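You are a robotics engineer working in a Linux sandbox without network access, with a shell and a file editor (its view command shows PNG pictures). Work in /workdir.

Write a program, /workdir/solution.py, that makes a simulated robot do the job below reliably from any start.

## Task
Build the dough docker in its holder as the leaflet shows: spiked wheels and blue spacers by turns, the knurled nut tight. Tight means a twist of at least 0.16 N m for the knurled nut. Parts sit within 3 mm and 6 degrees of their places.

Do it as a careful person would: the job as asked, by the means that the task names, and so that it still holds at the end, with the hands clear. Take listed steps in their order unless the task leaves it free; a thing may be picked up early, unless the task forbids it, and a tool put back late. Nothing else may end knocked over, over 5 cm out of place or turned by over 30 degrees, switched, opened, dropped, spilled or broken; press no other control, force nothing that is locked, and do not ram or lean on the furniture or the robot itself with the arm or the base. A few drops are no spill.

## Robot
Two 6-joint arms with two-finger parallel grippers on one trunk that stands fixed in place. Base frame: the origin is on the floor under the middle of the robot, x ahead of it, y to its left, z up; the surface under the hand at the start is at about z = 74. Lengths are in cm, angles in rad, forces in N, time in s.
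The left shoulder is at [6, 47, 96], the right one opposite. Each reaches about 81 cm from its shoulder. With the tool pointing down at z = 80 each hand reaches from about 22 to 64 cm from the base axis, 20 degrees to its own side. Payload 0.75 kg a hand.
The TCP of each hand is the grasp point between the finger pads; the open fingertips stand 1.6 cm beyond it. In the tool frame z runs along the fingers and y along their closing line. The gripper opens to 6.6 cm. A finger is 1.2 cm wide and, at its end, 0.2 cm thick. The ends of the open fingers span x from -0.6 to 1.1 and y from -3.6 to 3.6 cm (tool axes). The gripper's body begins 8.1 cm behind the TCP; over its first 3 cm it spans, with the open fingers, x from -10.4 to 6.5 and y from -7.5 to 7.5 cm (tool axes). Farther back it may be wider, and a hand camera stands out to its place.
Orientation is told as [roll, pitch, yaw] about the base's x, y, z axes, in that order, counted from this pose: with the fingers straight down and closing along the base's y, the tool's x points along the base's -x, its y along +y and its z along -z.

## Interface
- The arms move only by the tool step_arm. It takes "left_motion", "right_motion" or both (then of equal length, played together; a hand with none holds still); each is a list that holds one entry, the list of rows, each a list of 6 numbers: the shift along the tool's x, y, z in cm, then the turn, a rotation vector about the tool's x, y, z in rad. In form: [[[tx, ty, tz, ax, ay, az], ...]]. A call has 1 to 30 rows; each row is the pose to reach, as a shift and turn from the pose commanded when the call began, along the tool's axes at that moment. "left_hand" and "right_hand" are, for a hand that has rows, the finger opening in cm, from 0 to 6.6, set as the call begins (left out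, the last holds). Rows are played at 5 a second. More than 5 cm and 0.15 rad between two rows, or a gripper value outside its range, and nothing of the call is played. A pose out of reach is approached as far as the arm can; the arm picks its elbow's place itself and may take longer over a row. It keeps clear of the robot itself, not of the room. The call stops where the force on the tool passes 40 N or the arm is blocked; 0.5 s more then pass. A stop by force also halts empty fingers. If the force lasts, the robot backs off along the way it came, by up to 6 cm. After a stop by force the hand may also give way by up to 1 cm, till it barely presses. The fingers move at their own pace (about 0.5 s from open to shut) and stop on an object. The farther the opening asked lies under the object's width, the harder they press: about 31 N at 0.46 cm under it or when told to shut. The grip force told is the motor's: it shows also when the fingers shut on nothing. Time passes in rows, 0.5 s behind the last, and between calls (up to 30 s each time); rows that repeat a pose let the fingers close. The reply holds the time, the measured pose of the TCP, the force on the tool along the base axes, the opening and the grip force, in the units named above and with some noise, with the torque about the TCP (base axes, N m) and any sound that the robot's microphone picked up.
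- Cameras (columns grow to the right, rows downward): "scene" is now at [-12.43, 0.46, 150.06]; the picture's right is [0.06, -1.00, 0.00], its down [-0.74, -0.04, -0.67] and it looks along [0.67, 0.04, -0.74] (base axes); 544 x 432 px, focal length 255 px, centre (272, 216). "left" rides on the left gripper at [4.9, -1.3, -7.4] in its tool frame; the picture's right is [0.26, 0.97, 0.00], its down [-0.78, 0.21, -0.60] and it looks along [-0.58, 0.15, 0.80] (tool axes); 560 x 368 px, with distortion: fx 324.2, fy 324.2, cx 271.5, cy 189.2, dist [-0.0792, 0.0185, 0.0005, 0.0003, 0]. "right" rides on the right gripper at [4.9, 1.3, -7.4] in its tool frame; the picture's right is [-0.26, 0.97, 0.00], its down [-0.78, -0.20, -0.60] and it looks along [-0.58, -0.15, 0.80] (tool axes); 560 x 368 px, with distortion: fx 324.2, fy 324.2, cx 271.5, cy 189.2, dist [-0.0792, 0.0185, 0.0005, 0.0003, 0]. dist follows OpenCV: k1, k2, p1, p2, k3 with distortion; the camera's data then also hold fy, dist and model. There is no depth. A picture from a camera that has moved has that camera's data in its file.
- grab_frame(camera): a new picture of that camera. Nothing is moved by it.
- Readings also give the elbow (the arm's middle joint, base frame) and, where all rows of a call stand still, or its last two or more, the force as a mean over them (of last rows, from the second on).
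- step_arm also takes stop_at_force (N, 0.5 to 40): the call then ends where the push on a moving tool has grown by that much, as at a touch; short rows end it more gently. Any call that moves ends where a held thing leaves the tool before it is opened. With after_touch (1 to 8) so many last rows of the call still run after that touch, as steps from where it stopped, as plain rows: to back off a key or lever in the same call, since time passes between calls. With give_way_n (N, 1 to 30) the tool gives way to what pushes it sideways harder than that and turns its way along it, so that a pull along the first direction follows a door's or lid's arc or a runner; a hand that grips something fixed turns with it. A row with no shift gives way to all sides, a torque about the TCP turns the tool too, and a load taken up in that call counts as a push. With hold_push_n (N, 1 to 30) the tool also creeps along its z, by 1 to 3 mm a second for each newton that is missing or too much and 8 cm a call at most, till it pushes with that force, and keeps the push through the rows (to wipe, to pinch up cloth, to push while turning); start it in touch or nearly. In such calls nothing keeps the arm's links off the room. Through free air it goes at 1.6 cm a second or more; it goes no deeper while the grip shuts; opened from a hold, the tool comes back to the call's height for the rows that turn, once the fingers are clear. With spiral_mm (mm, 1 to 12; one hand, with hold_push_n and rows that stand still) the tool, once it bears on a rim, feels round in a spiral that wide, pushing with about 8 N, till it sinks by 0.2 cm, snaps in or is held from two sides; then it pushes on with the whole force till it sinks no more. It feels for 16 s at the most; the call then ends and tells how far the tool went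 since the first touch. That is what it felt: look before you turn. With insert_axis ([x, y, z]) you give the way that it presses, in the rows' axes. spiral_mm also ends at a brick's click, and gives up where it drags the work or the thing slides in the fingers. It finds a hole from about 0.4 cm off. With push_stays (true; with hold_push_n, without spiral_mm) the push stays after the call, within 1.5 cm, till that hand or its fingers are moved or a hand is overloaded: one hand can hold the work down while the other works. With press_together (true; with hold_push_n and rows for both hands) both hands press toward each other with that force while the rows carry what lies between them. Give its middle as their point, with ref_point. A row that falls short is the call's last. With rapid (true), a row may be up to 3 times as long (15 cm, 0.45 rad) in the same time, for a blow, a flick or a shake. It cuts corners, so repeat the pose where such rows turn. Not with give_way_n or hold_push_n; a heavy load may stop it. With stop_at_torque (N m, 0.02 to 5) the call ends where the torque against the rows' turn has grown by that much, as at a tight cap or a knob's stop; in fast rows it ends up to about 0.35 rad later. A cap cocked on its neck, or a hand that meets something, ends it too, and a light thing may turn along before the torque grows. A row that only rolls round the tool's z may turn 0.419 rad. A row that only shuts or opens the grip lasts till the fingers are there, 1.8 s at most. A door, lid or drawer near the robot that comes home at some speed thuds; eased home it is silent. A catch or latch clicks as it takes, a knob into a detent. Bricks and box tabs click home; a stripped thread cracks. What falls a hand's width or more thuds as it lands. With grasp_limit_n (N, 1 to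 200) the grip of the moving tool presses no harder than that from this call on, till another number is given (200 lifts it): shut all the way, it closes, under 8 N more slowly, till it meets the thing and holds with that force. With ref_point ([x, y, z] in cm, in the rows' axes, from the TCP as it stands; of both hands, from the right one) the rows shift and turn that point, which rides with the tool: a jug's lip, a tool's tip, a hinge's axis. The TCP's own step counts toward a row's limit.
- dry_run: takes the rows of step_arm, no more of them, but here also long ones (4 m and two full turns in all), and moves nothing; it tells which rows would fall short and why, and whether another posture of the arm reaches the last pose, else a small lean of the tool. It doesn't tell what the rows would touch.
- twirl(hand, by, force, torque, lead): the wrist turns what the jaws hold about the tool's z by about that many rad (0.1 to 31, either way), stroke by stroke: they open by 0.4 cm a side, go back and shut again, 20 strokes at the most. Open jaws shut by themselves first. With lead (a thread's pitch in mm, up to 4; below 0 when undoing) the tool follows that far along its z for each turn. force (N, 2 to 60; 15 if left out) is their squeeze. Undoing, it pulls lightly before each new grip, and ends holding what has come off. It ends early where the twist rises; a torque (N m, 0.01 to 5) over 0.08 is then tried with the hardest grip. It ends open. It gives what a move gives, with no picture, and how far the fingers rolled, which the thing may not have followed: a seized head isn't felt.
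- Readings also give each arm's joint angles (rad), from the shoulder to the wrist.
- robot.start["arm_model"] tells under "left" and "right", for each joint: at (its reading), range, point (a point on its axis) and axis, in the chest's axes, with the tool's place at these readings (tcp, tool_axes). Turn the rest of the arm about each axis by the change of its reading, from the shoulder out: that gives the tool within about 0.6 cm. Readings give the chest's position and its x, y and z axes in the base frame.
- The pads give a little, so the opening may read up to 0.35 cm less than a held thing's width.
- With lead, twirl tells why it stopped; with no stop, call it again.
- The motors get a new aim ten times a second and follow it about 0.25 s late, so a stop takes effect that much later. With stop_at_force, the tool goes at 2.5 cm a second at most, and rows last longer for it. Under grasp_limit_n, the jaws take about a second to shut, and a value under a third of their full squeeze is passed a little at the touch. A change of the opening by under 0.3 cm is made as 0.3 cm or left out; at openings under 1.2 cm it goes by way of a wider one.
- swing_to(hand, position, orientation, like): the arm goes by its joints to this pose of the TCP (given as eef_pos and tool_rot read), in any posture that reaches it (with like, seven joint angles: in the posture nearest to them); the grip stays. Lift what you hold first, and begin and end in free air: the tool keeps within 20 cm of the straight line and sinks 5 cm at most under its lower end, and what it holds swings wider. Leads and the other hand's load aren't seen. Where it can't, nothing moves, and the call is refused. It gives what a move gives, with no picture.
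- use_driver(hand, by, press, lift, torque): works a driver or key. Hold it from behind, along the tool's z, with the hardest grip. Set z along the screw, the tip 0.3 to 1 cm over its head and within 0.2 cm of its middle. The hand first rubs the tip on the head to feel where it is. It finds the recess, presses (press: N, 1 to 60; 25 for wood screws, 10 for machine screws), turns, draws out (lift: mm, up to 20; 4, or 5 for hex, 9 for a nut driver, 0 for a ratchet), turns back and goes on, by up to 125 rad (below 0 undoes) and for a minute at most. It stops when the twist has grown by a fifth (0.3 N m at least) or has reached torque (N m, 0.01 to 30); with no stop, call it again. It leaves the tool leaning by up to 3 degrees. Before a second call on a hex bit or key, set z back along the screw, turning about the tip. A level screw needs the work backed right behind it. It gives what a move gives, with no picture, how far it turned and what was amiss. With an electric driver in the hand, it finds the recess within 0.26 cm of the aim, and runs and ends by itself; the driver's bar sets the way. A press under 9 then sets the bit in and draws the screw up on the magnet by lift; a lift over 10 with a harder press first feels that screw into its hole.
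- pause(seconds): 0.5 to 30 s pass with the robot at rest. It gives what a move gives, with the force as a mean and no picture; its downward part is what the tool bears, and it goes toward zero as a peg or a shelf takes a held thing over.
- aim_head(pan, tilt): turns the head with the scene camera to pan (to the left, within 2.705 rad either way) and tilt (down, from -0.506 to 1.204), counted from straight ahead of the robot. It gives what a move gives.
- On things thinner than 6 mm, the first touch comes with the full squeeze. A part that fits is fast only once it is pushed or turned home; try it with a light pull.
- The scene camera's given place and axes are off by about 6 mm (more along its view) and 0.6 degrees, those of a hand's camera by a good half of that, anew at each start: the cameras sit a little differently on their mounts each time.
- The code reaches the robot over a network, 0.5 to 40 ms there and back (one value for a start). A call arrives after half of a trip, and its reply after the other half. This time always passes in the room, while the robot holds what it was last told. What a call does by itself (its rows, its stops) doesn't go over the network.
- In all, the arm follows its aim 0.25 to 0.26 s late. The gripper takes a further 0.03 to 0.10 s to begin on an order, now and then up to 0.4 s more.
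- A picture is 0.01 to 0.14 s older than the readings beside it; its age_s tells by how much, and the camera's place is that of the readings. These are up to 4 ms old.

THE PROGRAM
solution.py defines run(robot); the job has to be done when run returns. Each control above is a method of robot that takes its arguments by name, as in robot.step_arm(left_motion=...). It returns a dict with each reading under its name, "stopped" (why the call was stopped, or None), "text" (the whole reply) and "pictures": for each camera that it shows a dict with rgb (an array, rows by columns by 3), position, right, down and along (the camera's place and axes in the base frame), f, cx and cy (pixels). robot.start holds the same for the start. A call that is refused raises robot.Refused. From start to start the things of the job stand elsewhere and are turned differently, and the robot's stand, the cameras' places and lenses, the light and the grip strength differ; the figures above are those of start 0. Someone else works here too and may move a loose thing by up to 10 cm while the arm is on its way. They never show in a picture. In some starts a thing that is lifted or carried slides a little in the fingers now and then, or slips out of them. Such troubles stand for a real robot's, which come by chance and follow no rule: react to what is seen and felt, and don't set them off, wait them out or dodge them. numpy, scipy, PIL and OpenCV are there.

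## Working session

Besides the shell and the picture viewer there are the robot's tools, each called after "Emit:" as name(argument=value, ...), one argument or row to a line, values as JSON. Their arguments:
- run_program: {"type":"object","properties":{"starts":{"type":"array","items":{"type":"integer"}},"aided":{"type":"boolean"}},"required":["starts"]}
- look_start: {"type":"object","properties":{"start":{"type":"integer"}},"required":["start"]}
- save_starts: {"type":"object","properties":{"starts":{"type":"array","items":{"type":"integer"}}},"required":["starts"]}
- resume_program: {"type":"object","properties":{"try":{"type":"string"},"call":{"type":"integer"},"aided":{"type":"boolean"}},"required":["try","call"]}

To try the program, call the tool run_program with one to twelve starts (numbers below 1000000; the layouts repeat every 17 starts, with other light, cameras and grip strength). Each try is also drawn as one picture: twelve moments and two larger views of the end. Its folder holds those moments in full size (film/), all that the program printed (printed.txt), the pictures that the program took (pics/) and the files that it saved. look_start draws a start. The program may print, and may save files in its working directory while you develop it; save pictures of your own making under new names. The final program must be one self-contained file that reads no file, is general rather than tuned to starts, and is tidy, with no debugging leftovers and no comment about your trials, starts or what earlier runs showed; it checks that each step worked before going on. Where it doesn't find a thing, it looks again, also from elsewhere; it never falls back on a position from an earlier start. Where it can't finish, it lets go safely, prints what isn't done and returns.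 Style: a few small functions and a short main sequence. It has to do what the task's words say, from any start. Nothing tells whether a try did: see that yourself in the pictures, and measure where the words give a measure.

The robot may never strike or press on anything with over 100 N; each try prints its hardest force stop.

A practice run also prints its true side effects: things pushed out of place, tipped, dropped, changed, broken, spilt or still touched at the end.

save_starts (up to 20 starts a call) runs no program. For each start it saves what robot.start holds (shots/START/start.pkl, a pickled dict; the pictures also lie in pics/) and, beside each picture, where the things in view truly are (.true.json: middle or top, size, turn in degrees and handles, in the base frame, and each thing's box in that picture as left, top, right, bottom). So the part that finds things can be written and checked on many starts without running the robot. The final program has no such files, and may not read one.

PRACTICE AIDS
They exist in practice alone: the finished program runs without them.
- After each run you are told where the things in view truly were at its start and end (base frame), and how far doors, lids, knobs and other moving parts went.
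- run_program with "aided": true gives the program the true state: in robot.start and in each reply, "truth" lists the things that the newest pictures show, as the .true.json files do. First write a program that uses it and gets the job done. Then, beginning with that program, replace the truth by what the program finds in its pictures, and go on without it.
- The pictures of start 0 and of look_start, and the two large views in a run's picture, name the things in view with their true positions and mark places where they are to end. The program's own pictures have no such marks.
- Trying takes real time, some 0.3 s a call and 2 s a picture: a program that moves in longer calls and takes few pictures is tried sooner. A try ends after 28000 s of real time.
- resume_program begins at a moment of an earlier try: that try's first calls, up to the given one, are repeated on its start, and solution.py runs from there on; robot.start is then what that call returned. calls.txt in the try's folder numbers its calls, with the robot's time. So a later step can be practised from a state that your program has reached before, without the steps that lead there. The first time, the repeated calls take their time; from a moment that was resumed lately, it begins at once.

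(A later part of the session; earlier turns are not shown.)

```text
start 5: the program ran to its end; ended at 682 s after 395 calls; force stops 0; side effects: none; picture: runs/038_start5/film.png
truly, at the start (base frame, cm): docker holder middle [46.2, -6.5, 79.4], turned -94.0 degrees; docker frame middle [34.9, -34.2, 75.3], turned -77.0 degrees; spiked wheel middle [28.6, 10.9, 74.7], turned 150.0 degrees; spiked wheel middle [29.4, 25.1, 74.7], turned -179.0 degrees; wheel spacer middle [36.8, 5.7, 74.5], turned -6.0 degrees; spiked wheel middle [39.9, 12.9, 74.7], turned -126.0 degrees; wheel spacer middle [27.8, -10.3, 74.5], turned -98.0 degrees; spiked wheel middle [34.3, 37.4, 74.7], turned 162.0 degrees; wheel spacer middle [37.3, -14.1, 74.5], turned -16.0 degrees; spiked wheel middle [47.4, 23.8, 74.7], turned 103.0 degrees; knurled nut middle [36.4, -1.4, 74.7], turned 136.0 degrees; leaflet middle [66.4, -7.1, 87.3], turned -99.0 degrees
truly, at the end (base frame, cm): docker holder middle [47.7, 1.5, 79.4], turned -86.0 degrees; docker frame middle [48.1, 0.0, 83.3], turned -90.0 degrees; spiked wheel middle [48.0, 8.9, 81.9], turned -180.0 degrees; spiked wheel middle [48.6, 8.9, 86.6], turned 92.0 degrees; spiked wheel middle [48.3, 8.9, 84.2], turned -89.0 degrees; spiked wheel middle [48.9, 8.8, 89.0], turned 33.0 degrees; spiked wheel middle [47.7, 9.0, 79.5], turned 90.0 degrees; knurled nut middle [49.1, 8.8, 90.7], turned -141.0 degrees; leaflet middle [66.4, -7.1, 87.3], turned -99.0 degrees
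629s]   shut_on 2.7 2.57 20.9
[371 633s]   roll True 0.07 [45.83  9.2  92.67] [3.9, -3.8, 0.8]
[373 638s]   roll True -0.01 [45.74  9.17 92.94] [-2.7, 3.4, -0.9]
[374 638s]   sight_nut {2: 0.81} [45.91  9.25 90.3 ] ([46.6, 9.2, 90.7], 139.0, 5) ([47.0, 0.2, 83.2], -83.0, 5)
[376 641s]   shut_on 2.7 2.57 20.7
[377 645s]   roll True 0.01 [45.97  9.29 92.34] [-1.7, 1.5, 1.9]
[379 650s]   roll True -0.02 [46.    9.32 92.21] [0.8, -0.3, -0.1]
[380 650s]   sight_nut {2: 0.72} [46.01  9.25 90.12] ([46.6, 9.2, 90.6], 169.0, 6) ([47.0, 0.2, 83.2], -83.0, 6)
[382 652s]   shut_on 2.7 2.57 20.8
[383 656s]   !! step_arm stopped in row 15 (left hand): the torque grew by the amount asked; the commanded pose is now the measured one []
[383 656s]   roll False -0.03 [45.77  9.34 92.3 ] [-3.1, 2.2, -0.6]
[385 660s]   roll True -0.07 [47.83 12.57 92.43] [-1.3, 13.2, 7.5]
[387 662s] SETBACK the nut is not to be seen on the axle @ attempt>tighten>grip_nut>sight_nut
[389 665s]   locate_holder [48.44  2.44] -86.4 true ([47.7, 1.5, 79.4], -86.0, 0)
[391 671s]   learn_from_holder True {13: 0.77}
[391 671s]   calibrate left [46.97  1.78] -85.2 true ([47.7, 1.5, 79.4], -86.0, 0)
[391 671s]   search True {}
[395 682s] SETBACK the nut is not to be seen on the axle @ attempt>tighten>sight_nut
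Traceback (most recent call last):
  File "solution.py", line 1546, in attempt
    step(bench)
    ~~~~^^^^^^^
  File "solution.py", line 1507, in tighten
    nut = sight_nut(bench, arm, nut, 1.0)
  File "solution.py", line 1645, in g
    r=f(*a,**k)
  File "solution.py", line 1458, in sight_nut
    raise Unfinished("the nut is not to be seen on the axle")
<run_path>.Unfinished: the nut is not to be seen on the axle

During handling of the above exception, another exception occurred:

Traceback (most recent call last):
  File "solution.py", line 1712, in run
    DEV['bench']=b; experiment(b)
                    ~~~~~~~~~~^^^
  File "solution.py", line 1718, in experiment
    def experiment(b): steps(b)
                       ~~~~~^^^
  File "solution.py", line 1706, in steps
    attempt(b,step); mark(b,name,step=k+1)
    ~~~~~~~^^^^^^^^
  File "solution.py", line 1550, in attempt
    print("Setback:", trouble)
    ~~~~~^^^^^^^^^^^^^^^^^^^^^
  File "solution.py", line 1701, in pr
    if DEV['setbacks']>=DEV.get('limit',5): raise KeyError('too many setbacks')
                                            ^^^^^^^^^^^^^^^^^^^^^^^^^^^^^^^^^^^
KeyError: 'too many setbacks'
[395 682s] end; real 1485 cpu 82

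start 6: the program ran to its end; ended at 767 s after 439 calls; force stops 0; side effects: none; picture: runs/038_start6/film.png
truly, at the start (base frame, cm): docker holder middle [59.5, -5.9, 79.4], turned -100.0 degrees; docker frame middle [60.1, -34.6, 75.3], turned -102.0 degrees; spiked wheel middle [39.1, 17.2, 74.7], turned -89.0 degrees; wheel spacer middle [41.3, 3.1, 74.5], turned 60.0 degrees; spiked wheel middle [37.5, 32.7, 74.7], turned 141.0 degrees; spiked wheel middle [54.7, 17.2, 74.7], turned 155.0 degrees; wheel spacer middle [48.2, -9.3, 74.5], turned -115.0 degrees; spiked wheel middle [50.1, 28.8, 74.7], turned -74.0 degrees; wheel spacer middle [39.3, -14.3, 74.5], turned -162.0 degrees; spiked wheel middle [67.6, 22.2, 74.7], turned -90.0 degrees; knurled nut middle [39.3, -21.2, 74.7], turned 120.0 degrees
truly, at the end (base frame, cm): docker holder middle [45.7, -0.3, 79.4], turned -57.0 degrees; docker frame middle [46.5, -1.5, 83.2], turned -57.0 degrees; spiked wheel middle [41.6, 6.0, 81.7], turned -121.0 degrees; spiked wheel middle [41.6, 6.0, 84.0], turned 60.0 degrees; spiked wheel middle [41.6, 6.0, 86.4], turned 150.0 degrees; spiked wheel middle [41.6, 6.0, 79.3], turned -121.0 degrees; spiked wheel middle [41.6, 6.0, 88.8], turned -105.0 degrees; knurled nut middle [41.6, 6.0, 90.5], turned -161.0 degrees
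.6, 2.0, 8.3]
[385 677s]   roll True 0.0 [41.52  6.33 91.78] [2.3, -2.1, 1.1]
[386 677s]   sight_nut {2: 0.91} [41.39  6.45 90.31] ([41.6, 6.0, 91.1], -135.0, 0) ([46.5, -1.5, 83.2], -57.0, 0)
[389 681s]   shut_on 2.7 2.55 22.2
[390 685s]   roll True 0.07 [41.54  6.39 92.42] [-2.8, 2.7, 0.0]
[392 690s]   roll True -0.02 [41.63  6.33 92.41] [-0.1, 0.8, 0.7]
[393 690s]   sight_nut {2: 0.95} [41.39  6.42 90.23] ([41.6, 6.0, 91.0], -104.0, 0) ([46.5, -1.5, 83.2], -57.0, 0)
[396 694s]   shut_on 2.7 2.56 22.8
[397 697s]   roll True 0.03 [41.3   6.54 92.21] [1.7, -3.3, -0.1]
[399 702s]   roll True -0.02 [41.31  6.48 92.54] [1.1, -1.6, -0.8]
[400 702s]   sight_nut {2: 0.9} [41.33  6.51 90.15] ([41.6, 6.1, 90.9], -71.0, 0) ([46.4, -1.4, 83.2], -57.0, 0)
[402 705s]   shut_on 2.7 2.59 22.7
[403 709s]   roll True 0.02 [41.23  6.59 92.2 ] [-1.4, 1.8, 0.5]
[405 714s]   roll True 0.0 [41.13  6.64 92.14] [-1.7, 1.4, -1.2]
[406 714s]   sight_nut {2: 0.88} [41.32  6.57 89.99] ([41.6, 6.1, 90.8], -39.0, 0) ([46.4, -1.4, 83.2], -57.0, 0)
[408 717s]   shut_on 2.7 2.59 22.7
[409 720s]   roll True 0.05 [41.26  6.47 92.06] [-1.2, 1.7, -0.1]
[411 725s]   roll True -0.03 [41.36  6.39 92.1 ] [2.0, -2.3, 1.2]
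[412 725s]   sight_nut {2: 0.89} [41.32  6.45 89.87] ([41.5, 6.0, 90.7], -5.0, 0) ([46.4, -1.5, 83.2], -57.0, 0)
[413 727s]   shut_on 2.7 2.59 22.9
[414 731s]   roll True 0.06 [41.4   6.57 92.01] [1.5, -0.4, 0.6]
[416 736s]   roll True -0.04 [41.3   6.53 92.  ] [0.2, -0.2, -0.5]
[417 736s]   sight_nut {2: 0.93} [41.37  6.53 89.77] ([41.6, 6.1, 90.6], 29.0, 0) ([46.4, -1.5, 83.2], -57.0, 0)
[418 738s]   shut_on 2.7 2.59 22.9
[419 741s]   !! step_arm stopped in row 12 (left hand): the torque grew by the amount asked; the commanded pose is now the measured one []
[419 741s]   roll False -0.14 [41.29  7.04 92.  ] [-5.8, 8.4, 7.3]
[421 744s]   roll True -0.03 [41.52  6.66 91.99] [1.8, -1.1, 0.1]
[422 744s]   sight_nut {2: 0.88} [41.37  6.39 89.75] ([41.6, 6.0, 90.5], -161.0, 0) ([46.5, -1.5, 83.2], -57.0, 0)
[426 749s]   shut_on 2.7 2.56 22.6
[433 755s]   twist_home True 0.055 [-0.02, 0.06, -0.01, 0.08, 0.12, 0.16, 0.2, 0.25, 0.27, 0.3]
[435 759s]   roll True -0.04 [41.52  6.48 92.06] [0.2, 0.7, 0.0]
[436 759s]   sight_nut {2: 0.9} [41.39  6.43 89.66] ([41.6, 6.0, 90.5], -161.0, 0) ([46.5, -1.5, 83.2], -57.0, 0)
[436 759s]   straighten [41.33  6.51 89.75] ([41.6, 6.0, 90.5], -161.0, 0) ([46.5, -1.5, 83.2], -57.0, 0)
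[438 762s] == mark tighten the nut
[439 767s] end; real 1684 cpu 76

start 8: the program ran to its end; ended at 676 s after 386 calls; force stops 0; side effects: dk nut is still touched; picture: runs/038_start8/film.png
truly, at the start (base frame, cm): docker holder middle [42.4, -10.3, 79.4], turned -93.0 degrees; docker frame middle [41.4, -38.5, 75.3], turned -71.0 degrees; spiked wheel middle [23.7, 13.0, 74.7], turned 166.0 degrees; spiked wheel middle [34.9, 25.2, 74.7], turned 168.0 degrees; spiked wheel middle [35.9, 13.7, 74.7], turned -57.0 degrees; spiked wheel middle [43.7, 22.9, 74.7], turned -105.0 degrees; spiked wheel middle [44.9, 10.7, 74.7], turned 174.0 degrees; leaflet middle [65.9, -1.1, 87.3], turned -108.0 degrees
truly, at the end (base frame, cm): docker holder middle [40.5, 1.0, 79.4], turned -91.0 degrees; docker frame middle [40.5, -0.5, 83.2], turned -91.0 degrees; spiked wheel middle [40.6, 8.5, 81.7], turned -42.0 degrees; spiked wheel middle [40.6, 8.5, 88.8], turned 16.0 degrees; spiked wheel middle [40.7, 8.5, 86.4], turned 46.0 degrees; spiked wheel middle [40.7, 8.5, 84.0], turned -104.0 degrees; spiked wheel middle [40.6, 8.4, 79.3], turned 148.0 degrees; knurled nut middle [40.1, 8.5, 93.7], turned 76.0 degrees; leaflet middle [65.9, -1.1, 87.3], turned -108.0 degrees
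], -91.0, 0)
[345 586s]   search True {'nut': 1}
[350 597s]   find_tip [41.26  7.87 91.18] off [-0.02  0.44 -0.02] score 0.58
[353 602s]   bring_over left 0.46 {14: 0.72} [-0.1   0.    1.94] ([40.9, 8.4, 92.7], 16.0, 2) ([40.4, -0.5, 83.2], -91.0, 0)
[354 603s]     sink 0.01 [0.02 0.07 0.01] [-0.1, -0.2, 0.8] 
[355 604s]     sink 0.14 [-0.03 -0.03  0.14] [0.0, 0.3, 0.9] 
[356 605s]     sink -0.06 [-0.14 -0.02 -0.06] [-1.5, 1.1, -0.6] 
[360 610s]   tops_stack True 0.0 0.82 ([40.6, 8.5, 88.8], 15.0, 0)
[360 610s] == mark put on wheel 5
[363 616s]   measure right lean 0.64 nut [ 21.56 -31.07  74.38] moved 2.0 true ([21.6, -30.7, 74.7], -92.0, 0)
[366 620s]   land -0.08 [-0.09 -0.16 -0.08] [-0.3, 0.4, 0.9]
[367 621s]   shut_on 2.7 2.54 33.1
[372 630s]   find_tip [41.51  7.19 92.1 ] off [ 0.23 -0.25  0.9 ] score 0.54
[372 630s] SETBACK the axle's tip is not where it should be @ attempt>seat_nut>bring_over>sight_tip
[374 635s]   locate_holder [41.15  1.71] -91.1 true ([40.5, 1.0, 79.4], -91.0, 0)
[376 640s]   learn_from_holder True {13: 0.81}
[376 640s]   calibrate left [41.19  0.22] -91.9 true ([40.5, 1.0, 79.4], -91.0, 0)
[376 640s]   search True {}
[381 653s]   find_tip [41.2   7.65 91.98] off [-0.23 -0.07  0.78] score 0.66
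[384 656s]   bring_over right 0.66 {2: 0.72} [-0.4   0.03  1.58] ([40.6, 8.6, 93.2], 74.0, 0) ([40.4, -0.4, 83.2], -91.0, 0)
[386 676s] SETBACK the nut did not go onto the tip @ attempt>seat_nut
Traceback (most recent call last):
  File "solution.py", line 1546, in attempt
    step(bench)
    ~~~~^^^^^^^
  File "solution.py", line 1448, in seat_nut
    raise Unfinished("the nut did not go onto the tip")
<run_path>.Unfinished: the nut did not go onto the tip

During handling of the above exception, another exception occurred:

Traceback (most recent call last):
  File "solution.py", line 1712, in run
    DEV['bench']=b; experiment(b)
                    ~~~~~~~~~~^^^
  File "solution.py", line 1718, in experiment
    def experiment(b): steps(b)
                       ~~~~~^^^
  File "solution.py", line 1706, in steps
    attempt(b,step); mark(b,name,step=k+1)
    ~~~~~~~^^^^^^^^
  File "solution.py", line 1550, in attempt
    print("Setback:", trouble)
    ~~~~~^^^^^^^^^^^^^^^^^^^^^
  File "solution.py", line 1701, in pr
    if DEV['setbacks']>=DEV.get('limit',5): raise KeyError('too many setbacks')
                                            ^^^^^^^^^^^^^^^^^^^^^^^^^^^^^^^^^^^
KeyError: 'too many setbacks'
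[386 676s] end; real 1324 cpu 76

start 9: the program ran to its end; ended at 285 s after 124 calls; force stops 0; side effects: dk frame is still touched; picture: runs/038_start9/film.png
truly, at the start (base frame, cm): docker holder middle [51.4, 3.2, 79.4], turned -2.0 degrees; docker frame middle [55.9, -19.3, 75.3], turned -89.0 degrees; spiked wheel middle [32.2, 20.4, 74.7], turned 97.0 degrees; wheel spacer middle [27.9, 0.5, 74.5], turned -89.0 degrees; spiked wheel middle [35.1, 34.5, 74.7], turned 156.0 degrees; wheel spacer middle [30.4, 8.5, 74.5], turned -74.0 degrees; spiked wheel middle [44.5, 16.0, 74.7], turned -104.0 degrees; wheel spacer middle [34.1, 0.1, 74.5], turned -3.0 degrees; spiked wheel middle [53.2, 27.4, 74.7], turned 12.0 degrees; wheel spacer middle [44.5, -7.2, 74.5], turned -81.0 degrees; spiked wheel middle [53.8, 14.8, 74.7], turned 61.0 degrees; knurled nut middle [41.2, -16.8, 74.7], turned 7.0 degrees
truly, at the end (base frame, cm): docker holder middle [48.8, 6.0, 79.4], turned -11.0 degrees; docker frame middle [46.7, 11.4, 90.2], turned -4.0 degrees; spiked wheel middle [32.2, 20.4, 74.7], turned 97.0 degrees; wheel spacer middle [27.9, 0.5, 74.5], turned -89.0 degrees; spiked wheel middle [35.1, 34.5, 74.7], turned 156.0 degrees; wheel spacer middle [30.4, 8.5, 74.5], turned -74.0 degrees; spiked wheel middle [44.7, 17.1, 74.7], turned -115.0 degrees; wheel spacer middle [34.1, 0.1, 74.5], turned -3.0 degrees; spiked wheel middle [53.2, 27.4, 74.7], turned 12.0 degrees; wheel spacer middle [44.5, -7.2, 74.5], turned -81.0 degrees; spiked wheel middle [53.8, 14.8, 74.7], turned 61.0 degrees; knurled nut middle [41.2, -16.8, 74.7], turned 7.0 degrees; leaflet middle [78.6, 3.9, 87.3], turned -94.0 degrees
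   calibrate left [49.3   5.58] -11.1 true ([48.8, 6.0, 79.4], -11.0, 0)
[98 224s]   search True {'wheel': 5, 'spacer': 4, 'nut': 1}
[98 224s] == mark bring_holder
[104 239s]   find_tip [41.43  9.15 98.25] off [ 1.5  -0.28  1.19] score 0.59
[108 245s]   land 0.01 [-0.13 -0.04  0.01] [0.1, -0.6, 1.4]
[109 246s]   shut_on 1.0 0.68 29.3
[112 251s]   hand_over 0.23 [32.31  8.66 90.29] ([31.9, 8.6, 86.8], -179.0, 4)
[112 251s] == mark hand_over
[115 262s]   sight_frame {4: 0.84, 8: 0.68} [-5.3   5.89  8.19 13.59  4.87 -1.08] in hand [-0.03 -0.4  -1.99 12.66  3.81 -1.18] seat [41.83  7.11 91.22] ([46.8, 10.2, 89.5], -11.0, 5)
[117 264s] SETBACK the frame is not to be seen over the holder @ attempt>set_frame>insert>sight_frame
[119 269s]   locate_holder [49.24  6.61] -10.3 true ([48.8, 6.0, 79.4], -11.0, 0)
[121 275s]   learn_from_holder True {4: 1.0}
[121 275s]   calibrate right [48.72  5.72] -9.7 true ([48.8, 6.0, 79.4], -11.0, 0)
[121 275s]   search True {'wheel': 5, 'spacer': 4, 'nut': 1}
[121 275s] == mark bring_holder
[124 285s] SETBACK the frame is not to be seen over the holder @ attempt>set_frame>insert>sight_frame
Traceback (most recent call last):
  File "solution.py", line 1546, in attempt
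    step(bench)
    ~~~~^^^^^^^
  File "solution.py", line 1353, in set_frame
    insert(bench, taker)
    ~~~~~~^^^^^^^^^^^^^^
  File "solution.py", line 1321, in insert
    held, seat = sight_frame(bench, arm)
                 ~~~~~~~~~~~^^^^^^^^^^^^
  File "solution.py", line 1645, in g
    r=f(*a,**k)
  File "solution.py", line 1295, in sight_frame
    raise Unfinished("the frame is not to be seen over the holder")
<run_path>.Unfinished: the frame is not to be seen over the holder

During handling of the above exception, another exception occurred:

Traceback (most recent call last):
  File "solution.py", line 1712, in run
    DEV['bench']=b; experiment(b)
                    ~~~~~~~~~~^^^
  File "solution.py", line 1718, in experiment
    def experiment(b): steps(b)
                       ~~~~~^^^
  File "solution.py", line 1706, in steps
    attempt(b,step); mark(b,name,step=k+1)
    ~~~~~~~^^^^^^^^
  File "solution.py", line 1550, in attempt
    print("Setback:", trouble)
    ~~~~~^^^^^^^^^^^^^^^^^^^^^
  File "solution.py", line 1701, in pr
    if DEV['setbacks']>=DEV.get('limit',5): raise KeyError('too many setbacks')
                                            ^^^^^^^^^^^^^^^^^^^^^^^^^^^^^^^^^^^
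KeyError: 'too many setbacks'
[124 285s] end; real 562 cpu 41

start 10: the program ran to its end; ended at 701 s after 402 calls; force stops 0; side effects: none; picture: runs/038_start10/film.png
truly, at the start (base frame, cm): docker holder middle [47.6, -9.7, 79.4], turned 71.0 degrees; docker frame middle [40.6, -38.4, 75.3], turned -90.0 degrees; spiked wheel middle [25.3, 13.8, 74.7], turned -105.0 degrees; spiked wheel middle [34.6, 23.4, 74.7], turned -113.0 degrees; wheel spacer middle [34.1, -9.5, 74.5], turned -86.0 degrees; spiked wheel middle [39.6, 12.9, 74.7], turned -141.0 degrees; wheel spacer middle [35.7, -21.2, 74.5], turned -123.0 degrees; spiked wheel middle [45.0, 26.6, 74.7], turned 120.0 degrees; spiked wheel middle [53.1, 13.0, 74.7], turned -168.0 degrees; knurled nut middle [24.2, -30.7, 74.7], turned -90.0 degrees
truly, at the end (base frame, cm): docker holder middle [37.0, 0.9, 79.4], turned 48.0 degrees; docker frame middle [38.0, 2.0, 83.2], turned 47.0 degrees; spiked wheel middle [32.0, -4.5, 86.4], turned -46.0 degrees; spiked wheel middle [32.0, -4.5, 81.7], turned 149.0 degrees; spiked wheel middle [32.0, -4.6, 79.3], turned 153.0 degrees; spiked wheel middle [32.0, -4.5, 84.0], turned 31.0 degrees; spiked wheel middle [32.0, -4.6, 88.8], turned -174.0 degrees; leaflet middle [73.4, -11.8, 87.3], turned -77.0 degrees
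om_holder True {13: 1.0}
[371 639s]   calibrate left [36.99  1.25] 47.9 true ([37.0, 0.9, 79.4], 48.0, 0)
[374 649s]   land -0.01 [-0.28 -0.12 -0.01] [-3.4, -0.3, 2.6]
[376 652s]   put_down [ 35.71 -41.13]
[376 652s]   search True {'nut': 1}
[378 654s]   measure right lean -0.01 nut [ 35.81 -41.14  74.15] moved 0.1 true ([35.7, -41.3, 74.7], -120.0, 0)
[381 657s]   land 0.0 [ 0.06 -0.1   0.  ] [-0.2, -0.2, 0.7]
[382 658s]   shut_on 2.7 2.53 29.8
[387 665s]   find_tip [32.09 -4.16 91.16] off [ 0.12  0.16 -0.04] score 0.67
[390 668s]   bring_over right -0.01 {2: 0.82} [0.35 0.03 1.79] ([32.1, -4.6, 92.5], -77.0, 0) ([38.0, 2.1, 83.2], 48.0, 0)
[391 684s]   !! step_arm stopped in row 3 (right hand): it sank and bears again, or is held from two sides; the commanded pose is now the measured one []
[393 687s] == mark put on the nut
[395 692s]   sight_nut {2: 0.57} [33.38 -3.96 91.41] None ([38.0, 2.0, 83.2], 47.0, 0)
[397 694s]   roll True -0.04 [33.52 -4.   93.6 ] [-0.9, -1.1, -0.4]
[398 694s]   sight_nut {2: 0.55} [33.75 -3.48 90.9 ] None ([38.0, 2.0, 83.2], 47.0, 0)
[402 701s] SETBACK the fingers did not get hold @ attempt>tighten>grip_nut>shut_on
Traceback (most recent call last):
  File "solution.py", line 1546, in attempt
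    step(bench)
    ~~~~^^^^^^^
  File "solution.py", line 1510, in tighten
    nut = grip_nut(bench, arm, nut, -STROKE)
  File "solution.py", line 1467, in grip_nut
    shut_on(arm, NUT_WIDTH, grasp_limit_n=25)
    ~~~~~~~^^^^^^^^^^^^^^^^^^^^^^^^^^^^^^^^^^
  File "solution.py", line 1645, in g
    r=f(*a,**k)
  File "solution.py", line 1001, in shut_on
    raise Unfinished("the fingers did not get hold")
<run_path>.Unfinished: the fingers did not get hold

During handling of the above exception, another exception occurred:

Traceback (most recent call last):
  File "solution.py", line 1712, in run
    DEV['bench']=b; experiment(b)
                    ~~~~~~~~~~^^^
  File "solution.py", line 1718, in experiment
    def experiment(b): steps(b)
                       ~~~~~^^^
  File "solution.py", line 1706, in steps
    attempt(b,step); mark(b,name,step=k+1)
    ~~~~~~~^^^^^^^^
  File "solution.py", line 1550, in attempt
    print("Setback:", trouble)
    ~~~~~^^^^^^^^^^^^^^^^^^^^^
  File "solution.py", line 1701, in pr
    if DEV['setbacks']>=DEV.get('limit',5): raise KeyError('too many setbacks')
                                            ^^^^^^^^^^^^^^^^^^^^^^^^^^^^^^^^^^^
KeyError: 'too many setbacks'
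[402 701s] end; real 1380 cpu 71

start 12: the program ran to its end; ended at 854 s after 492 calls; force stops 0; side effects: none; picture: runs/038_start12/film.png
truly, at the start (base frame, cm): docker holder middle [51.4, -6.5, 79.4], turned -90.0 degrees; docker frame middle [48.6, -35.1, 75.3], turned -85.0 degrees; spiked wheel middle [33.7, 15.6, 74.7], turned -175.0 degrees; wheel spacer middle [29.6, 7.1, 74.5], turned -57.0 degrees; spiked wheel middle [37.4, 23.6, 74.7], turned -93.0 degrees; wheel spacer middle [34.9, 3.6, 74.5], turned 86.0 degrees; spiked wheel middle [42.2, 13.8, 74.7], turned 53.0 degrees; wheel spacer middle [41.5, -14.9, 74.5], turned 104.0 degrees; spiked wheel middle [45.9, 32.7, 74.7], turned 69.0 degrees; wheel spacer middle [29.4, -2.0, 74.5], turned 39.0 degrees; spiked wheel middle [55.7, 16.2, 74.7], turned 128.0 degrees; knurled nut middle [30.8, -25.3, 74.7], turned -118.0 degrees
truly, at the end (base frame, cm): docker holder middle [44.1, -0.4, 79.4], turned -62.0 degrees; docker frame middle [44.7, -1.7, 83.2], turned -62.0 degrees; spiked wheel middle [40.6, 6.2, 86.4], turned -136.0 degrees; spiked wheel middle [40.6, 6.2, 84.0], turned -135.0 degrees; spiked wheel middle [40.5, 6.3, 79.3], turned 29.0 degrees; spiked wheel middle [40.5, 6.2, 81.7], turned -1.0 degrees; spiked wheel middle [40.5, 6.2, 88.8], turned 119.0 degrees; knurled nut middle [40.5, 6.2, 90.5], turned 109.0 degrees
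0.85} [40.61  6.29 89.75] ([40.6, 6.2, 90.6], -63.0, 0) ([44.7, -1.7, 83.2], -62.0, 0)
[408 757s]   shut_on 2.7 2.6 22.2
[409 760s]   !! step_arm stopped in row 12 (left hand): the torque grew by the amount asked; the commanded pose is now the measured one []
[409 760s]   roll False -0.09 [40.88  6.71 92.26] [-5.0, 9.2, 6.4]
[411 763s]   roll True -0.06 [40.9   6.31 92.38] [-2.2, 3.5, -1.4]
[412 763s]   sight_nut {2: 0.84} [40.57  6.26 89.7 ] ([40.5, 6.2, 90.5], 109.0, 0) ([44.8, -1.7, 83.2], -62.0, 0)
[416 768s]   shut_on 2.7 2.54 23.2
[440 790s]   twist_home False 0.07 [0.03, 0.14, 0.13, 0.15, 0.13, 0.21, 0.24, 0.24, 0.28, 0.26, 0.24, 0.25, 0.23, 0.02, 0.04, 0.07, 0.11, 0.08, 0.12, 0.14, 0.16, 0.19, 0.21, 0.22, 0.16]
[442 794s]   roll True -0.03 [40.82  6.68 91.44] [0.5, -0.3, 0.1]
[443 794s]   sight_nut {2: 0.82} [41.33  6.55 89.74] ([41.2, 6.5, 90.5], 108.0, 3) ([44.9, -1.7, 83.2], -64.0, 3)
[446 799s]   shut_on 2.7 2.6 22.4
[447 800s]   !! step_arm stopped in row 4 (left hand): the held thing left the tool; the commanded pose is now the measured one []
[447 800s]   roll False 0.03 [41.05  5.94 91.93] [-2.3, -1.8, 1.1]
[449 803s]   roll True 0.04 [40.98  5.87 91.94] [0.8, -1.1, -0.5]
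[450 803s]   sight_nut {2: 0.85} [40.92  6.4  89.59] ([40.8, 6.3, 90.5], 109.0, 1) ([44.8, -1.7, 83.2], -63.0, 1)
[454 808s]   shut_on 2.7 2.57 22.9
[462 816s]   twist_home True 0.07 [0.04, 0.02, 0.03, -0.03, -0.04, 0.05, 0.09, 0.2, 0.17, 0.24, 0.31, 0.34, 0.37]
[464 819s]   roll True -0.03 [41.12  6.54 91.74] [0.8, -0.7, 0.1]
[465 819s]   sight_nut {2: 0.83} [41.03  6.56 89.73] ([41.0, 6.5, 90.5], 108.0, 2) ([44.8, -1.6, 83.2], -63.0, 2)
[466 821s]   shut_on 2.7 2.6 22.5
[469 825s]   roll True 0.05 [40.64  6.5  91.75] [-0.1, 1.2, -1.8]
[470 825s]   sight_nut {2: 0.84} [40.9   6.47 89.73] ([40.9, 6.4, 90.5], 108.0, 1) ([44.8, -1.6, 83.2], -63.0, 1)
[473 829s]   shut_on 2.7 2.57 22.6
[476 832s]   roll True 0.0 [40.72  6.24 91.58] [1.8, -0.8, -0.5]
[477 832s]   sight_nut {2: 0.83} [40.88  6.46 89.69] ([40.8, 6.4, 90.5], 108.0, 1) ([44.8, -1.7, 83.2], -63.0, 1)
[481 837s]   shut_on 2.7 2.57 22.6
[484 841s]   roll True 0.06 [40.69  6.3  92.04] [1.8, -2.0, -0.2]
[485 841s]   sight_nut {2: 0.88} [40.78  6.46 89.69] ([40.7, 6.4, 90.5], 108.0, 1) ([44.7, -1.6, 83.2], -63.0, 1)
[487 844s]   shut_on 2.7 2.6 22.8
[489 847s]   straighten [40.61  6.32 89.59] ([40.5, 6.2, 90.5], 109.0, 0) ([44.7, -1.7, 83.2], -62.0, 0)
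[491 850s] == mark tighten the nut
[492 854s] end; real 2067 cpu 65

start 13: the program ran to its end; ended at 533 s after 309 calls; force stops 1, the hardest at 40 N; side effects: none; picture: runs/038_start13/film.png
truly, at the start (base frame, cm): docker holder middle [38.3, 0.1, 79.4], turned 91.0 degrees; docker frame middle [39.3, -29.7, 75.3], turned -96.0 degrees; spiked wheel middle [28.3, 18.6, 74.7], turned -91.0 degrees; wheel spacer middle [25.8, 12.4, 74.5], turned 88.0 degrees; spiked wheel middle [23.9, 31.8, 74.7], turned 72.0 degrees; wheel spacer middle [25.0, 2.9, 74.5], turned -176.0 degrees; spiked wheel middle [36.0, 17.7, 74.7], turned -18.0 degrees; spiked wheel middle [40.7, 32.5, 74.7], turned 88.0 degrees; wheel spacer middle [29.4, -14.0, 74.5], turned -58.0 degrees; spiked wheel middle [45.1, 20.0, 74.7], turned -44.0 degrees; leaflet middle [61.8, 11.0, 87.3], turned -88.0 degrees
truly, at the end (base frame, cm): docker holder middle [35.4, 5.5, 79.4], turned 81.0 degrees; docker frame middle [35.6, 6.9, 83.2], turned 81.0 degrees; spiked wheel middle [34.2, -1.9, 86.5], turned -45.0 degrees; wheel spacer middle [34.3, -2.0, 82.9], turned -31.0 degrees; spiked wheel middle [34.3, -2.0, 84.1], turned 165.0 degrees; wheel spacer middle [27.7, 8.2, 74.9], turned 96.0 degrees; spiked wheel middle [34.3, -2.0, 79.3], turned -105.0 degrees; wheel spacer middle [34.2, -2.0, 85.3], turned 112.0 degrees; spiked wheel middle [34.2, -2.0, 81.7], turned -45.0 degrees; wheel spacer middle [34.2, -2.0, 80.5], turned -132.0 degrees; spiked wheel middle [45.1, 20.0, 74.7], turned -44.0 degrees; leaflet middle [61.8, 11.0, 87.3], turned -88.0 degrees
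5  4.94] 81.0 true ([35.4, 5.5, 79.4], 81.0, 0)
[291 498s]   search True {'wheel': 1, 'spacer': 1, 'nut': 1}
[294 506s]   measure right lean 0.02 spacer [25.03  2.66 73.87] moved 0.3 true ([25.2, 2.9, 74.5], -174.0, 0)
[298 511s]   !! step_arm None ["right hand out of reach, approached as far as the arm can: row 1 (row 1: the arm would meet the robot's body; short by 0.4 cm and 0.017 rad)"]
[298 511s]   land 0.22 [-0.02 -0.03  0.22] [-1.1, -3.5, 0.9]
[299 513s]   shut_on 2.0 1.77 33.2
[301 516s]   !! step_arm stopped in row 6 (right hand): the held thing left the tool; the commanded pose is now the measured one []
[302 518s] SETBACK something slipped out of the right hand @ attempt>thread_part>bring_over>sight_tip>travel>follow>play
[304 521s]   locate_holder [35.37  5.49] 81.1 true ([35.4, 5.5, 79.4], 81.0, 0)
[306 524s]   learn_from_holder True {13: 0.97}
[306 524s]   calibrate left [35.09  4.87] 81.0 true ([35.4, 5.5, 79.4], 81.0, 0)
[306 524s]   search True {'wheel': 1, 'spacer': 1, 'nut': 1}
[309 533s] SETBACK the spacer is not where it was @ attempt>thread_part>fetch>pick>measure
Traceback (most recent call last):
  File "solution.py", line 1546, in attempt
    step(bench)
    ~~~~^^^^^^^
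  File "solution.py", line 1419, in thread_part
    arm = fetch(bench, kind)
  File "solution.py", line 1387, in fetch
    return pick(bench, easiest(bench, bench.lying(kind), grips), grips)
  File "solution.py", line 1041, in pick
    thing = measure(bench, arm, thing)
  File "solution.py", line 1645, in g
    r=f(*a,**k)
  File "solution.py", line 1024, in measure
    raise Unfinished(f"the {thing.kind.name} is not where it was")
<run_path>.Unfinished: the spacer is not where it was

During handling of the above exception, another exception occurred:

Traceback (most recent call last):
  File "solution.py", line 1712, in run
    DEV['bench']=b; experiment(b)
                    ~~~~~~~~~~^^^
  File "solution.py", line 1718, in experiment
    def experiment(b): steps(b)
                       ~~~~~^^^
  File "solution.py", line 1706, in steps
    attempt(b,step); mark(b,name,step=k+1)
    ~~~~~~~^^^^^^^^
  File "solution.py", line 1550, in attempt
    print("Setback:", trouble)
    ~~~~~^^^^^^^^^^^^^^^^^^^^^
  File "solution.py", line 1701, in pr
    if DEV['setbacks']>=DEV.get('limit',5): raise KeyError('too many setbacks')
                                            ^^^^^^^^^^^^^^^^^^^^^^^^^^^^^^^^^^^
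KeyError: 'too many setbacks'
[309 533s] end; real 984 cpu 62

start 14: the program ran to its end; ended at 666 s after 385 calls; force stops 0; side effects: none; picture: runs/038_start14/film.png
truly, at the start (base frame, cm): docker holder middle [43.4, -9.5, 79.4], turned 105.0 degrees; docker frame middle [30.7, -39.1, 75.3], turned -125.0 degrees; spiked wheel middle [28.5, 13.3, 74.7], turned -71.0 degrees; spiked wheel middle [31.5, 31.4, 74.7], turned -19.0 degrees; spiked wheel middle [37.5, 11.7, 74.7], turned 12.0 degrees; spiked wheel middle [44.9, 32.2, 74.7], turned 98.0 degrees; spiked wheel middle [50.8, 16.7, 74.7], turned 148.0 degrees; knurled nut middle [24.8, -16.9, 74.7], turned 100.0 degrees; leaflet middle [70.0, -5.1, 87.3], turned -93.0 degrees
truly, at the end (base frame, cm): docker holder middle [36.0, 11.8, 79.4], turned 101.0 degrees; docker frame middle [35.5, 13.3, 83.2], turned 99.0 degrees; spiked wheel middle [36.5, 4.4, 88.8], turned -99.0 degrees; spiked wheel middle [37.0, 4.5, 81.7], turned 120.0 degrees; spiked wheel middle [36.6, 4.4, 86.4], turned 152.0 degrees; spiked wheel middle [36.8, 4.5, 84.1], turned -28.0 degrees; spiked wheel middle [37.2, 4.4, 79.3], turned -151.0 degrees; knurled nut middle [36.3, 4.4, 91.3], turned 54.0 degrees; leaflet middle [70.0, -5.1, 87.3], turned -93.0 degrees
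  find_tip [37.6   3.69 91.15] off [-0.64  0.09 -0.05] score 0.6
[354 606s]   bring_over left 0.2 {14: 0.88} [ 0.12 -0.04  1.72] ([37.4, 4.3, 92.8], -133.0, 4) ([35.6, 13.3, 83.2], 101.0, 0)
[355 608s]     sink -0.14 [-0.12  0.06 -0.14] [1.4, -1.7, 1.6] 
[356 609s]     sink 0.12 [-0.06  0.02  0.12] [-1.1, -0.5, 1.1] 
[357 610s]     sink 0.1 [-0.05 -0.02  0.1 ] [0.3, -1.0, 0.1] 
[361 615s]   tops_stack True 0.0 0.48 ([37.4, 4.6, 88.8], -134.0, 0)
[361 615s] == mark put on wheel 5
[364 624s]   measure right lean -0.3 nut [ 24.95 -17.56  74.12] moved 0.2 true ([24.8, -16.9, 74.7], 100.0, 0)
[367 628s]   land 0.0 [-0.24 -0.    0.  ] [0.6, 0.1, 1.1]
[368 629s]   shut_on 2.7 2.57 30.7
[373 635s]   find_tip [38.12  3.58 91.18] off [-0.12 -0.02 -0.02] score 0.79
[376 638s]   bring_over right -0.3 {2: 0.99} [0.78 0.02 1.73] ([37.4, 4.5, 91.7], 54.0, 1) ([35.6, 13.3, 83.2], 101.0, 0)
[379 659s] == mark put on the nut
[381 662s]   sight_nut {2: 0.84} [38.14  3.53 90.56] ([37.4, 4.5, 91.3], 57.0, 0) ([35.6, 13.3, 83.2], 101.0, 0)
[383 665s]   roll True -0.03 [36.38  1.72 90.49] [1.2, 3.0, 8.7]
[385 666s] SETBACK the nut is not to be seen on the axle @ attempt>tighten>grip_nut>sight_nut
Traceback (most recent call last):
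  File "solution.py", line 1546, in attempt
    step(bench)
    ~~~~^^^^^^^
  File "solution.py", line 1510, in tighten
    nut = grip_nut(bench, arm, nut, -STROKE)
  File "solution.py", line 1465, in grip_nut
    nut = sight_nut(bench, arm, nut, 0.5)
  File "solution.py", line 1645, in g
    r=f(*a,**k)
  File "solution.py", line 1458, in sight_nut
    raise Unfinished("the nut is not to be seen on the axle")
<run_path>.Unfinished: the nut is not to be seen on the axle

During handling of the above exception, another exception occurred:

Traceback (most recent call last):
  File "solution.py", line 1712, in run
    DEV['bench']=b; experiment(b)
                    ~~~~~~~~~~^^^
  File "solution.py", line 1718, in experiment
    def experiment(b): steps(b)
                       ~~~~~^^^
  File "solution.py", line 1706, in steps
    attempt(b,step); mark(b,name,step=k+1)
    ~~~~~~~^^^^^^^^
  File "solution.py", line 1550, in attempt
    print("Setback:", trouble)
    ~~~~~^^^^^^^^^^^^^^^^^^^^^
  File "solution.py", line 1701, in pr
    if DEV['setbacks']>=DEV.get('limit',5): raise KeyError('too many setbacks')
                                            ^^^^^^^^^^^^^^^^^^^^^^^^^^^^^^^^^^^
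KeyError: 'too many setbacks'
[385 666s] end; real 1295 cpu 64

start 15: the program ran to its end; ended at 1098 s after 578 calls; force stops 0; side effects: none; picture: runs/038_start15/film.png
truly, at the start (base frame, cm): docker holder middle [46.9, -8.3, 79.4], turned -150.0 degrees; docker frame middle [41.8, -32.7, 75.3], turned -74.0 degrees; spiked wheel middle [31.2, 16.6, 74.7], turned 143.0 degrees; spiked wheel middle [27.4, 27.5, 74.7], turned -72.0 degrees; spiked wheel middle [43.2, 11.0, 74.7], turned -76.0 degrees; spiked wheel middle [52.5, 19.3, 74.7], turned -76.0 degrees; spiked wheel middle [57.8, 9.4, 74.7], turned 123.0 degrees; leaflet middle [76.2, -12.0, 87.3], turned -97.0 degrees
truly, at the end (base frame, cm): docker holder middle [38.3, -1.7, 79.4], turned -103.0 degrees; docker frame middle [37.9, -3.2, 83.2], turned -103.0 degrees; spiked wheel middle [40.0, 5.5, 86.5], turned 165.0 degrees; spiked wheel middle [40.1, 5.6, 84.1], turned 15.0 degrees; spiked wheel middle [40.0, 5.5, 81.7], turned -89.0 degrees; wheel spacer middle [32.7, -16.1, 74.9], turned -177.0 degrees; spiked wheel middle [40.0, 5.5, 79.3], turned -90.0 degrees; spiked wheel middle [57.8, 9.4, 74.7], turned 123.0 degrees; knurled nut middle [21.6, -23.5, 74.7], turned -102.0 degrees; leaflet middle [76.2, -12.0, 87.3], turned -97.0 degrees
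8.3, -1.7, 79.4], -103.0, 0)
[422 759s]   search False {'nut': 1, 'wheel': 1}
[422 759s] SETBACK found no way to grip the next thing @ attempt>thread_part>fetch>move_part>pick
[424 761s]   locate_holder [39.72 -1.55] -103.6 true ([38.3, -1.7, 79.4], -103.0, 0)
[426 766s]   learn_from_holder False {13: 0.86}
[428 769s]   learn_from_holder False {13: 0.98}
[430 775s]   locate_holder [40.13 -1.57] -102.0 true ([38.3, -1.7, 79.4], -103.0, 0)
[432 779s]   learn_from_holder True {13: 0.99}
[432 779s]   calibrate right [38.68 -2.22] -103.2 true ([38.3, -1.7, 79.4], -103.0, 0)
[542 1008s]   search False {'nut': 1, 'wheel': 1}
[542 1008s] SETBACK found no way to grip the next thing @ attempt>thread_part>fetch>move_part>pick
[544 1011s]   locate_holder [39.7  -1.55] -103.6 true ([38.3, -1.7, 79.4], -103.0, 0)
[546 1017s]   learn_from_holder True {13: 0.88}
[546 1017s]   calibrate right [38.97 -2.17] -103.6 true ([38.3, -1.7, 79.4], -103.0, 0)
[575 1085s]   search True {'spacer': 1, 'wheel': 1, 'nut': 1}
[578 1098s] SETBACK the spacer is not where it was @ attempt>thread_part>fetch>pick>measure
Traceback (most recent call last):
  File "solution.py", line 1546, in attempt
    step(bench)
    ~~~~^^^^^^^
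  File "solution.py", line 1419, in thread_part
    arm = fetch(bench, kind)
  File "solution.py", line 1387, in fetch
    return pick(bench, easiest(bench, bench.lying(kind), grips), grips)
  File "solution.py", line 1041, in pick
    thing = measure(bench, arm, thing)
  File "solution.py", line 1645, in g
    r=f(*a,**k)
  File "solution.py", line 1024, in measure
    raise Unfinished(f"the {thing.kind.name} is not where it was")
<run_path>.Unfinished: the spacer is not where it was

During handling of the above exception, another exception occurred:

Traceback (most recent call last):
  File "solution.py", line 1712, in run
    DEV['bench']=b; experiment(b)
                    ~~~~~~~~~~^^^
  File "solution.py", line 1718, in experiment
    def experiment(b): steps(b)
                       ~~~~~^^^
  File "solution.py", line 1706, in steps
    attempt(b,step); mark(b,name,step=k+1)
    ~~~~~~~^^^^^^^^
  File "solution.py", line 1550, in attempt
    print("Setback:", trouble)
    ~~~~~^^^^^^^^^^^^^^^^^^^^^
  File "solution.py", line 1701, in pr
    if DEV['setbacks']>=DEV.get('limit',5): raise KeyError('too many setbacks')
                                            ^^^^^^^^^^^^^^^^^^^^^^^^^^^^^^^^^^^
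KeyError: 'too many setbacks'
[578 1098s] end; real 1699 cpu 99
```

```bash
cd /workdir; for s in 0 3 4 5 6 8 9 10 12 13 14 15; do echo "=== $s"; grep "SETBACK\|!!" runs/038_start$s/printed.txt | grep -v "torque grew\|it sank" | cut -c1-170; done
```

```text
=== 0
[43 109s]   !! step_arm stopped in row 7 (left hand): the held thing left the tool; the commanded pose is now the measured one []
[294 455s] SETBACK the nut did not go onto the tip @ attempt>seat_nut
[308 496s] SETBACK the nut did not go onto the tip @ attempt>seat_nut
[430 700s]   !! step_arm stopped in row 4 (left hand): the held thing left the tool; the commanded pose is now the measured one []
=== 3
[55 135s]   !! step_arm stopped in row 9 (left hand): the held thing left the tool; the commanded pose is now the measured one []
[67 166s]   !! step_arm stopped in row 8 (left hand): the held thing left the tool; the commanded pose is now the measured one []
[69 168s]   !! step_arm stopped in row 1 (left hand): the force on the tool passed its limit at 40 N (the readings are from after the stop); the commanded pose is now the
[162 314s]   !! step_arm stopped in row 6 (left hand): the held thing left the tool; the commanded pose is now the measured one []
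[163 316s] SETBACK something slipped out of the left hand @ attempt>thread_part>bring_over>sight_tip>travel>follow>play
=== 4
[55 134s]   !! step_arm stopped in row 14 (left hand): the held thing left the tool; the commanded pose is now the measured one []
[193 337s] SETBACK the fingers did not get hold @ attempt>thread_part>fetch>pick>take>shut_on
[355 583s] SETBACK the nut did not go onto the tip @ attempt>seat_nut
[369 618s] SETBACK the nut did not go onto the tip @ attempt>seat_nut
[394 674s] SETBACK the nut did not go onto the tip @ attempt>seat_nut
[420 720s] SETBACK the fingers did not get hold @ attempt>tighten>grip_nut>shut_on
=== 5
[24 68s] SETBACK the holder is not where it was @ attempt>set_frame>bring_holder>pull
[36 104s]   !! step_arm stopped in row 9 (left hand): the held thing left the tool; the commanded pose is now the measured one []
[60 156s]   !! step_arm stopped in row 8 (left hand): the held thing left the tool; the commanded pose is now the measured one []
[306 508s] SETBACK the axle's tip is not where it should be @ attempt>seat_nut>bring_over>sight_tip
[334 563s] SETBACK the nut is not to be seen on the axle @ attempt>tighten>grip_nut>sight_nut
[387 662s] SETBACK the nut is not to be seen on the axle @ attempt>tighten>grip_nut>sight_nut
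[395 682s] SETBACK the nut is not to be seen on the axle @ attempt>tighten>sight_nut
=== 6
[312 537s] SETBACK the spacer did not slide onto the axle @ attempt>thread_part
=== 8
[173 329s] SETBACK the wheel is not where it was @ attempt>thread_part>fetch>pick>measure
[288 489s] SETBACK the axle's tip is not where it should be @ attempt>thread_part>bring_over>sight_tip
[341 575s] SETBACK the axle's tip is not where it should be @ attempt>thread_part>bring_over>sight_tip
[372 630s] SETBACK the axle's tip is not where it should be @ attempt>seat_nut>bring_over>sight_tip
[386 676s] SETBACK the nut did not go onto the tip @ attempt>seat_nut
=== 9
[56 136s] SETBACK the axle's tip is not where it should be @ attempt>set_frame>hand_over>sight_tip
[69 168s] SETBACK the axle's tip is not where it should be @ attempt>set_frame>hand_over>sight_tip
[93 214s] SETBACK the axle's tip is not where it should be @ attempt>set_frame>hand_over>sight_tip
[117 264s] SETBACK the frame is not to be seen over the holder @ attempt>set_frame>insert>sight_frame
[124 285s] SETBACK the frame is not to be seen over the holder @ attempt>set_frame>insert>sight_frame
=== 10
[74 157s] SETBACK the holder is not where it was @ attempt>set_frame>bring_holder>pull
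[210 374s] SETBACK the spacer did not slide onto the axle @ attempt>thread_part
[356 603s] SETBACK the nut did not go onto the tip @ attempt>seat_nut
[367 628s] SETBACK the axle's tip is not where it should be @ attempt>seat_nut>bring_over>sight_tip
[402 701s] SETBACK the fingers did not get hold @ attempt>tighten>grip_nut>shut_on
=== 12
[57 142s]   !! step_arm stopped in row 13 (left hand): the held thing left the tool; the commanded pose is now the measured one []
[253 431s] SETBACK the spacer is not where it was @ attempt>thread_part>fetch>move_part>pick>measure
[260 452s] SETBACK found no way to grip the next thing @ attempt>thread_part>fetch>pick
[325 565s] SETBACK the nut did not go onto the tip @ attempt>seat_nut
[339 610s] SETBACK the nut did not go onto the tip @ attempt>seat_nut
[447 800s]   !! step_arm stopped in row 4 (left hand): the held thing left the tool; the commanded pose is now the measured one []
=== 13
[214 375s]   !! step_arm None ["left hand out of reach, approached as far as the arm can: row 2 (row 2: the arm would meet the robot's body; short by 0.6 cm and 0.017 rad
[216 377s]   !! step_arm None ["left hand out of reach, approached as far as the arm can: row 1 (row 1: the arm would meet the robot's body; short by 0.3 cm and 0.0 rad)"
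[217 378s]   !! step_arm None ["left hand out of reach, approached as far as the arm can: row 1 (row 1: the arm would meet the robot's body; short by 0.8 cm and 0.0 rad)"
[261 435s]   !! step_arm stopped in row 1 (left hand): the force on the tool passed its limit at 40 N (the readings are from after the stop); the commanded pose is now th
[266 441s] SETBACK the spacer is not to be seen in the hand @ attempt>thread_part>bring_over
[275 464s] SETBACK the spacer is not to be seen in the hand @ attempt>thread_part>bring_over
[287 493s] SETBACK the spacer is not where it was @ attempt>thread_part>fetch>pick>measure
[298 511s]   !! step_arm None ["right hand out of reach, approached as far as the arm can: row 1 (row 1: the arm would meet the robot's body; short by 0.4 cm and 0.017 ra
[301 516s]   !! step_arm stopped in row 6 (right hand): the held thing left the tool; the commanded pose is now the measured one []
[302 518s] SETBACK something slipped out of the right hand @ attempt>thread_part>bring_over>sight_tip>travel>follow>play
[309 533s] SETBACK the spacer is not where it was @ attempt>thread_part>fetch>pick>measure
=== 14
[135 255s] SETBACK the axle's tip is not where it should be @ attempt>thread_part>bring_over>sight_tip
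[194 354s] SETBACK the wheel did not slide onto the axle @ attempt>thread_part
[291 499s] SETBACK the axle's tip is not where it should be @ attempt>thread_part>bring_over>sight_tip
[321 550s] SETBACK the axle's tip is not where it should be @ attempt>thread_part>bring_over>sight_tip
[385 666s] SETBACK the nut is not to be seen on the axle @ attempt>tighten>grip_nut>sight_nut
=== 15
[33 72s]   !! step_arm stopped in row 5 (right hand): the held thing left the tool; the commanded pose is now the measured one []
[34 74s] SETBACK something slipped out of the right hand @ attempt>set_frame>bring_holder>move_part>put_down>travel>follow>play
[312 549s] SETBACK the spacer is not where it was @ attempt>thread_part>fetch>pick>measure
[422 759s] SETBACK found no way to grip the next thing @ attempt>thread_part>fetch>move_part>pick
[542 1008s] SETBACK found no way to grip the next thing @ attempt>thread_part>fetch>move_part>pick
[578 1098s] SETBACK the spacer is not where it was @ attempt>thread_part>fetch>pick>measure
```

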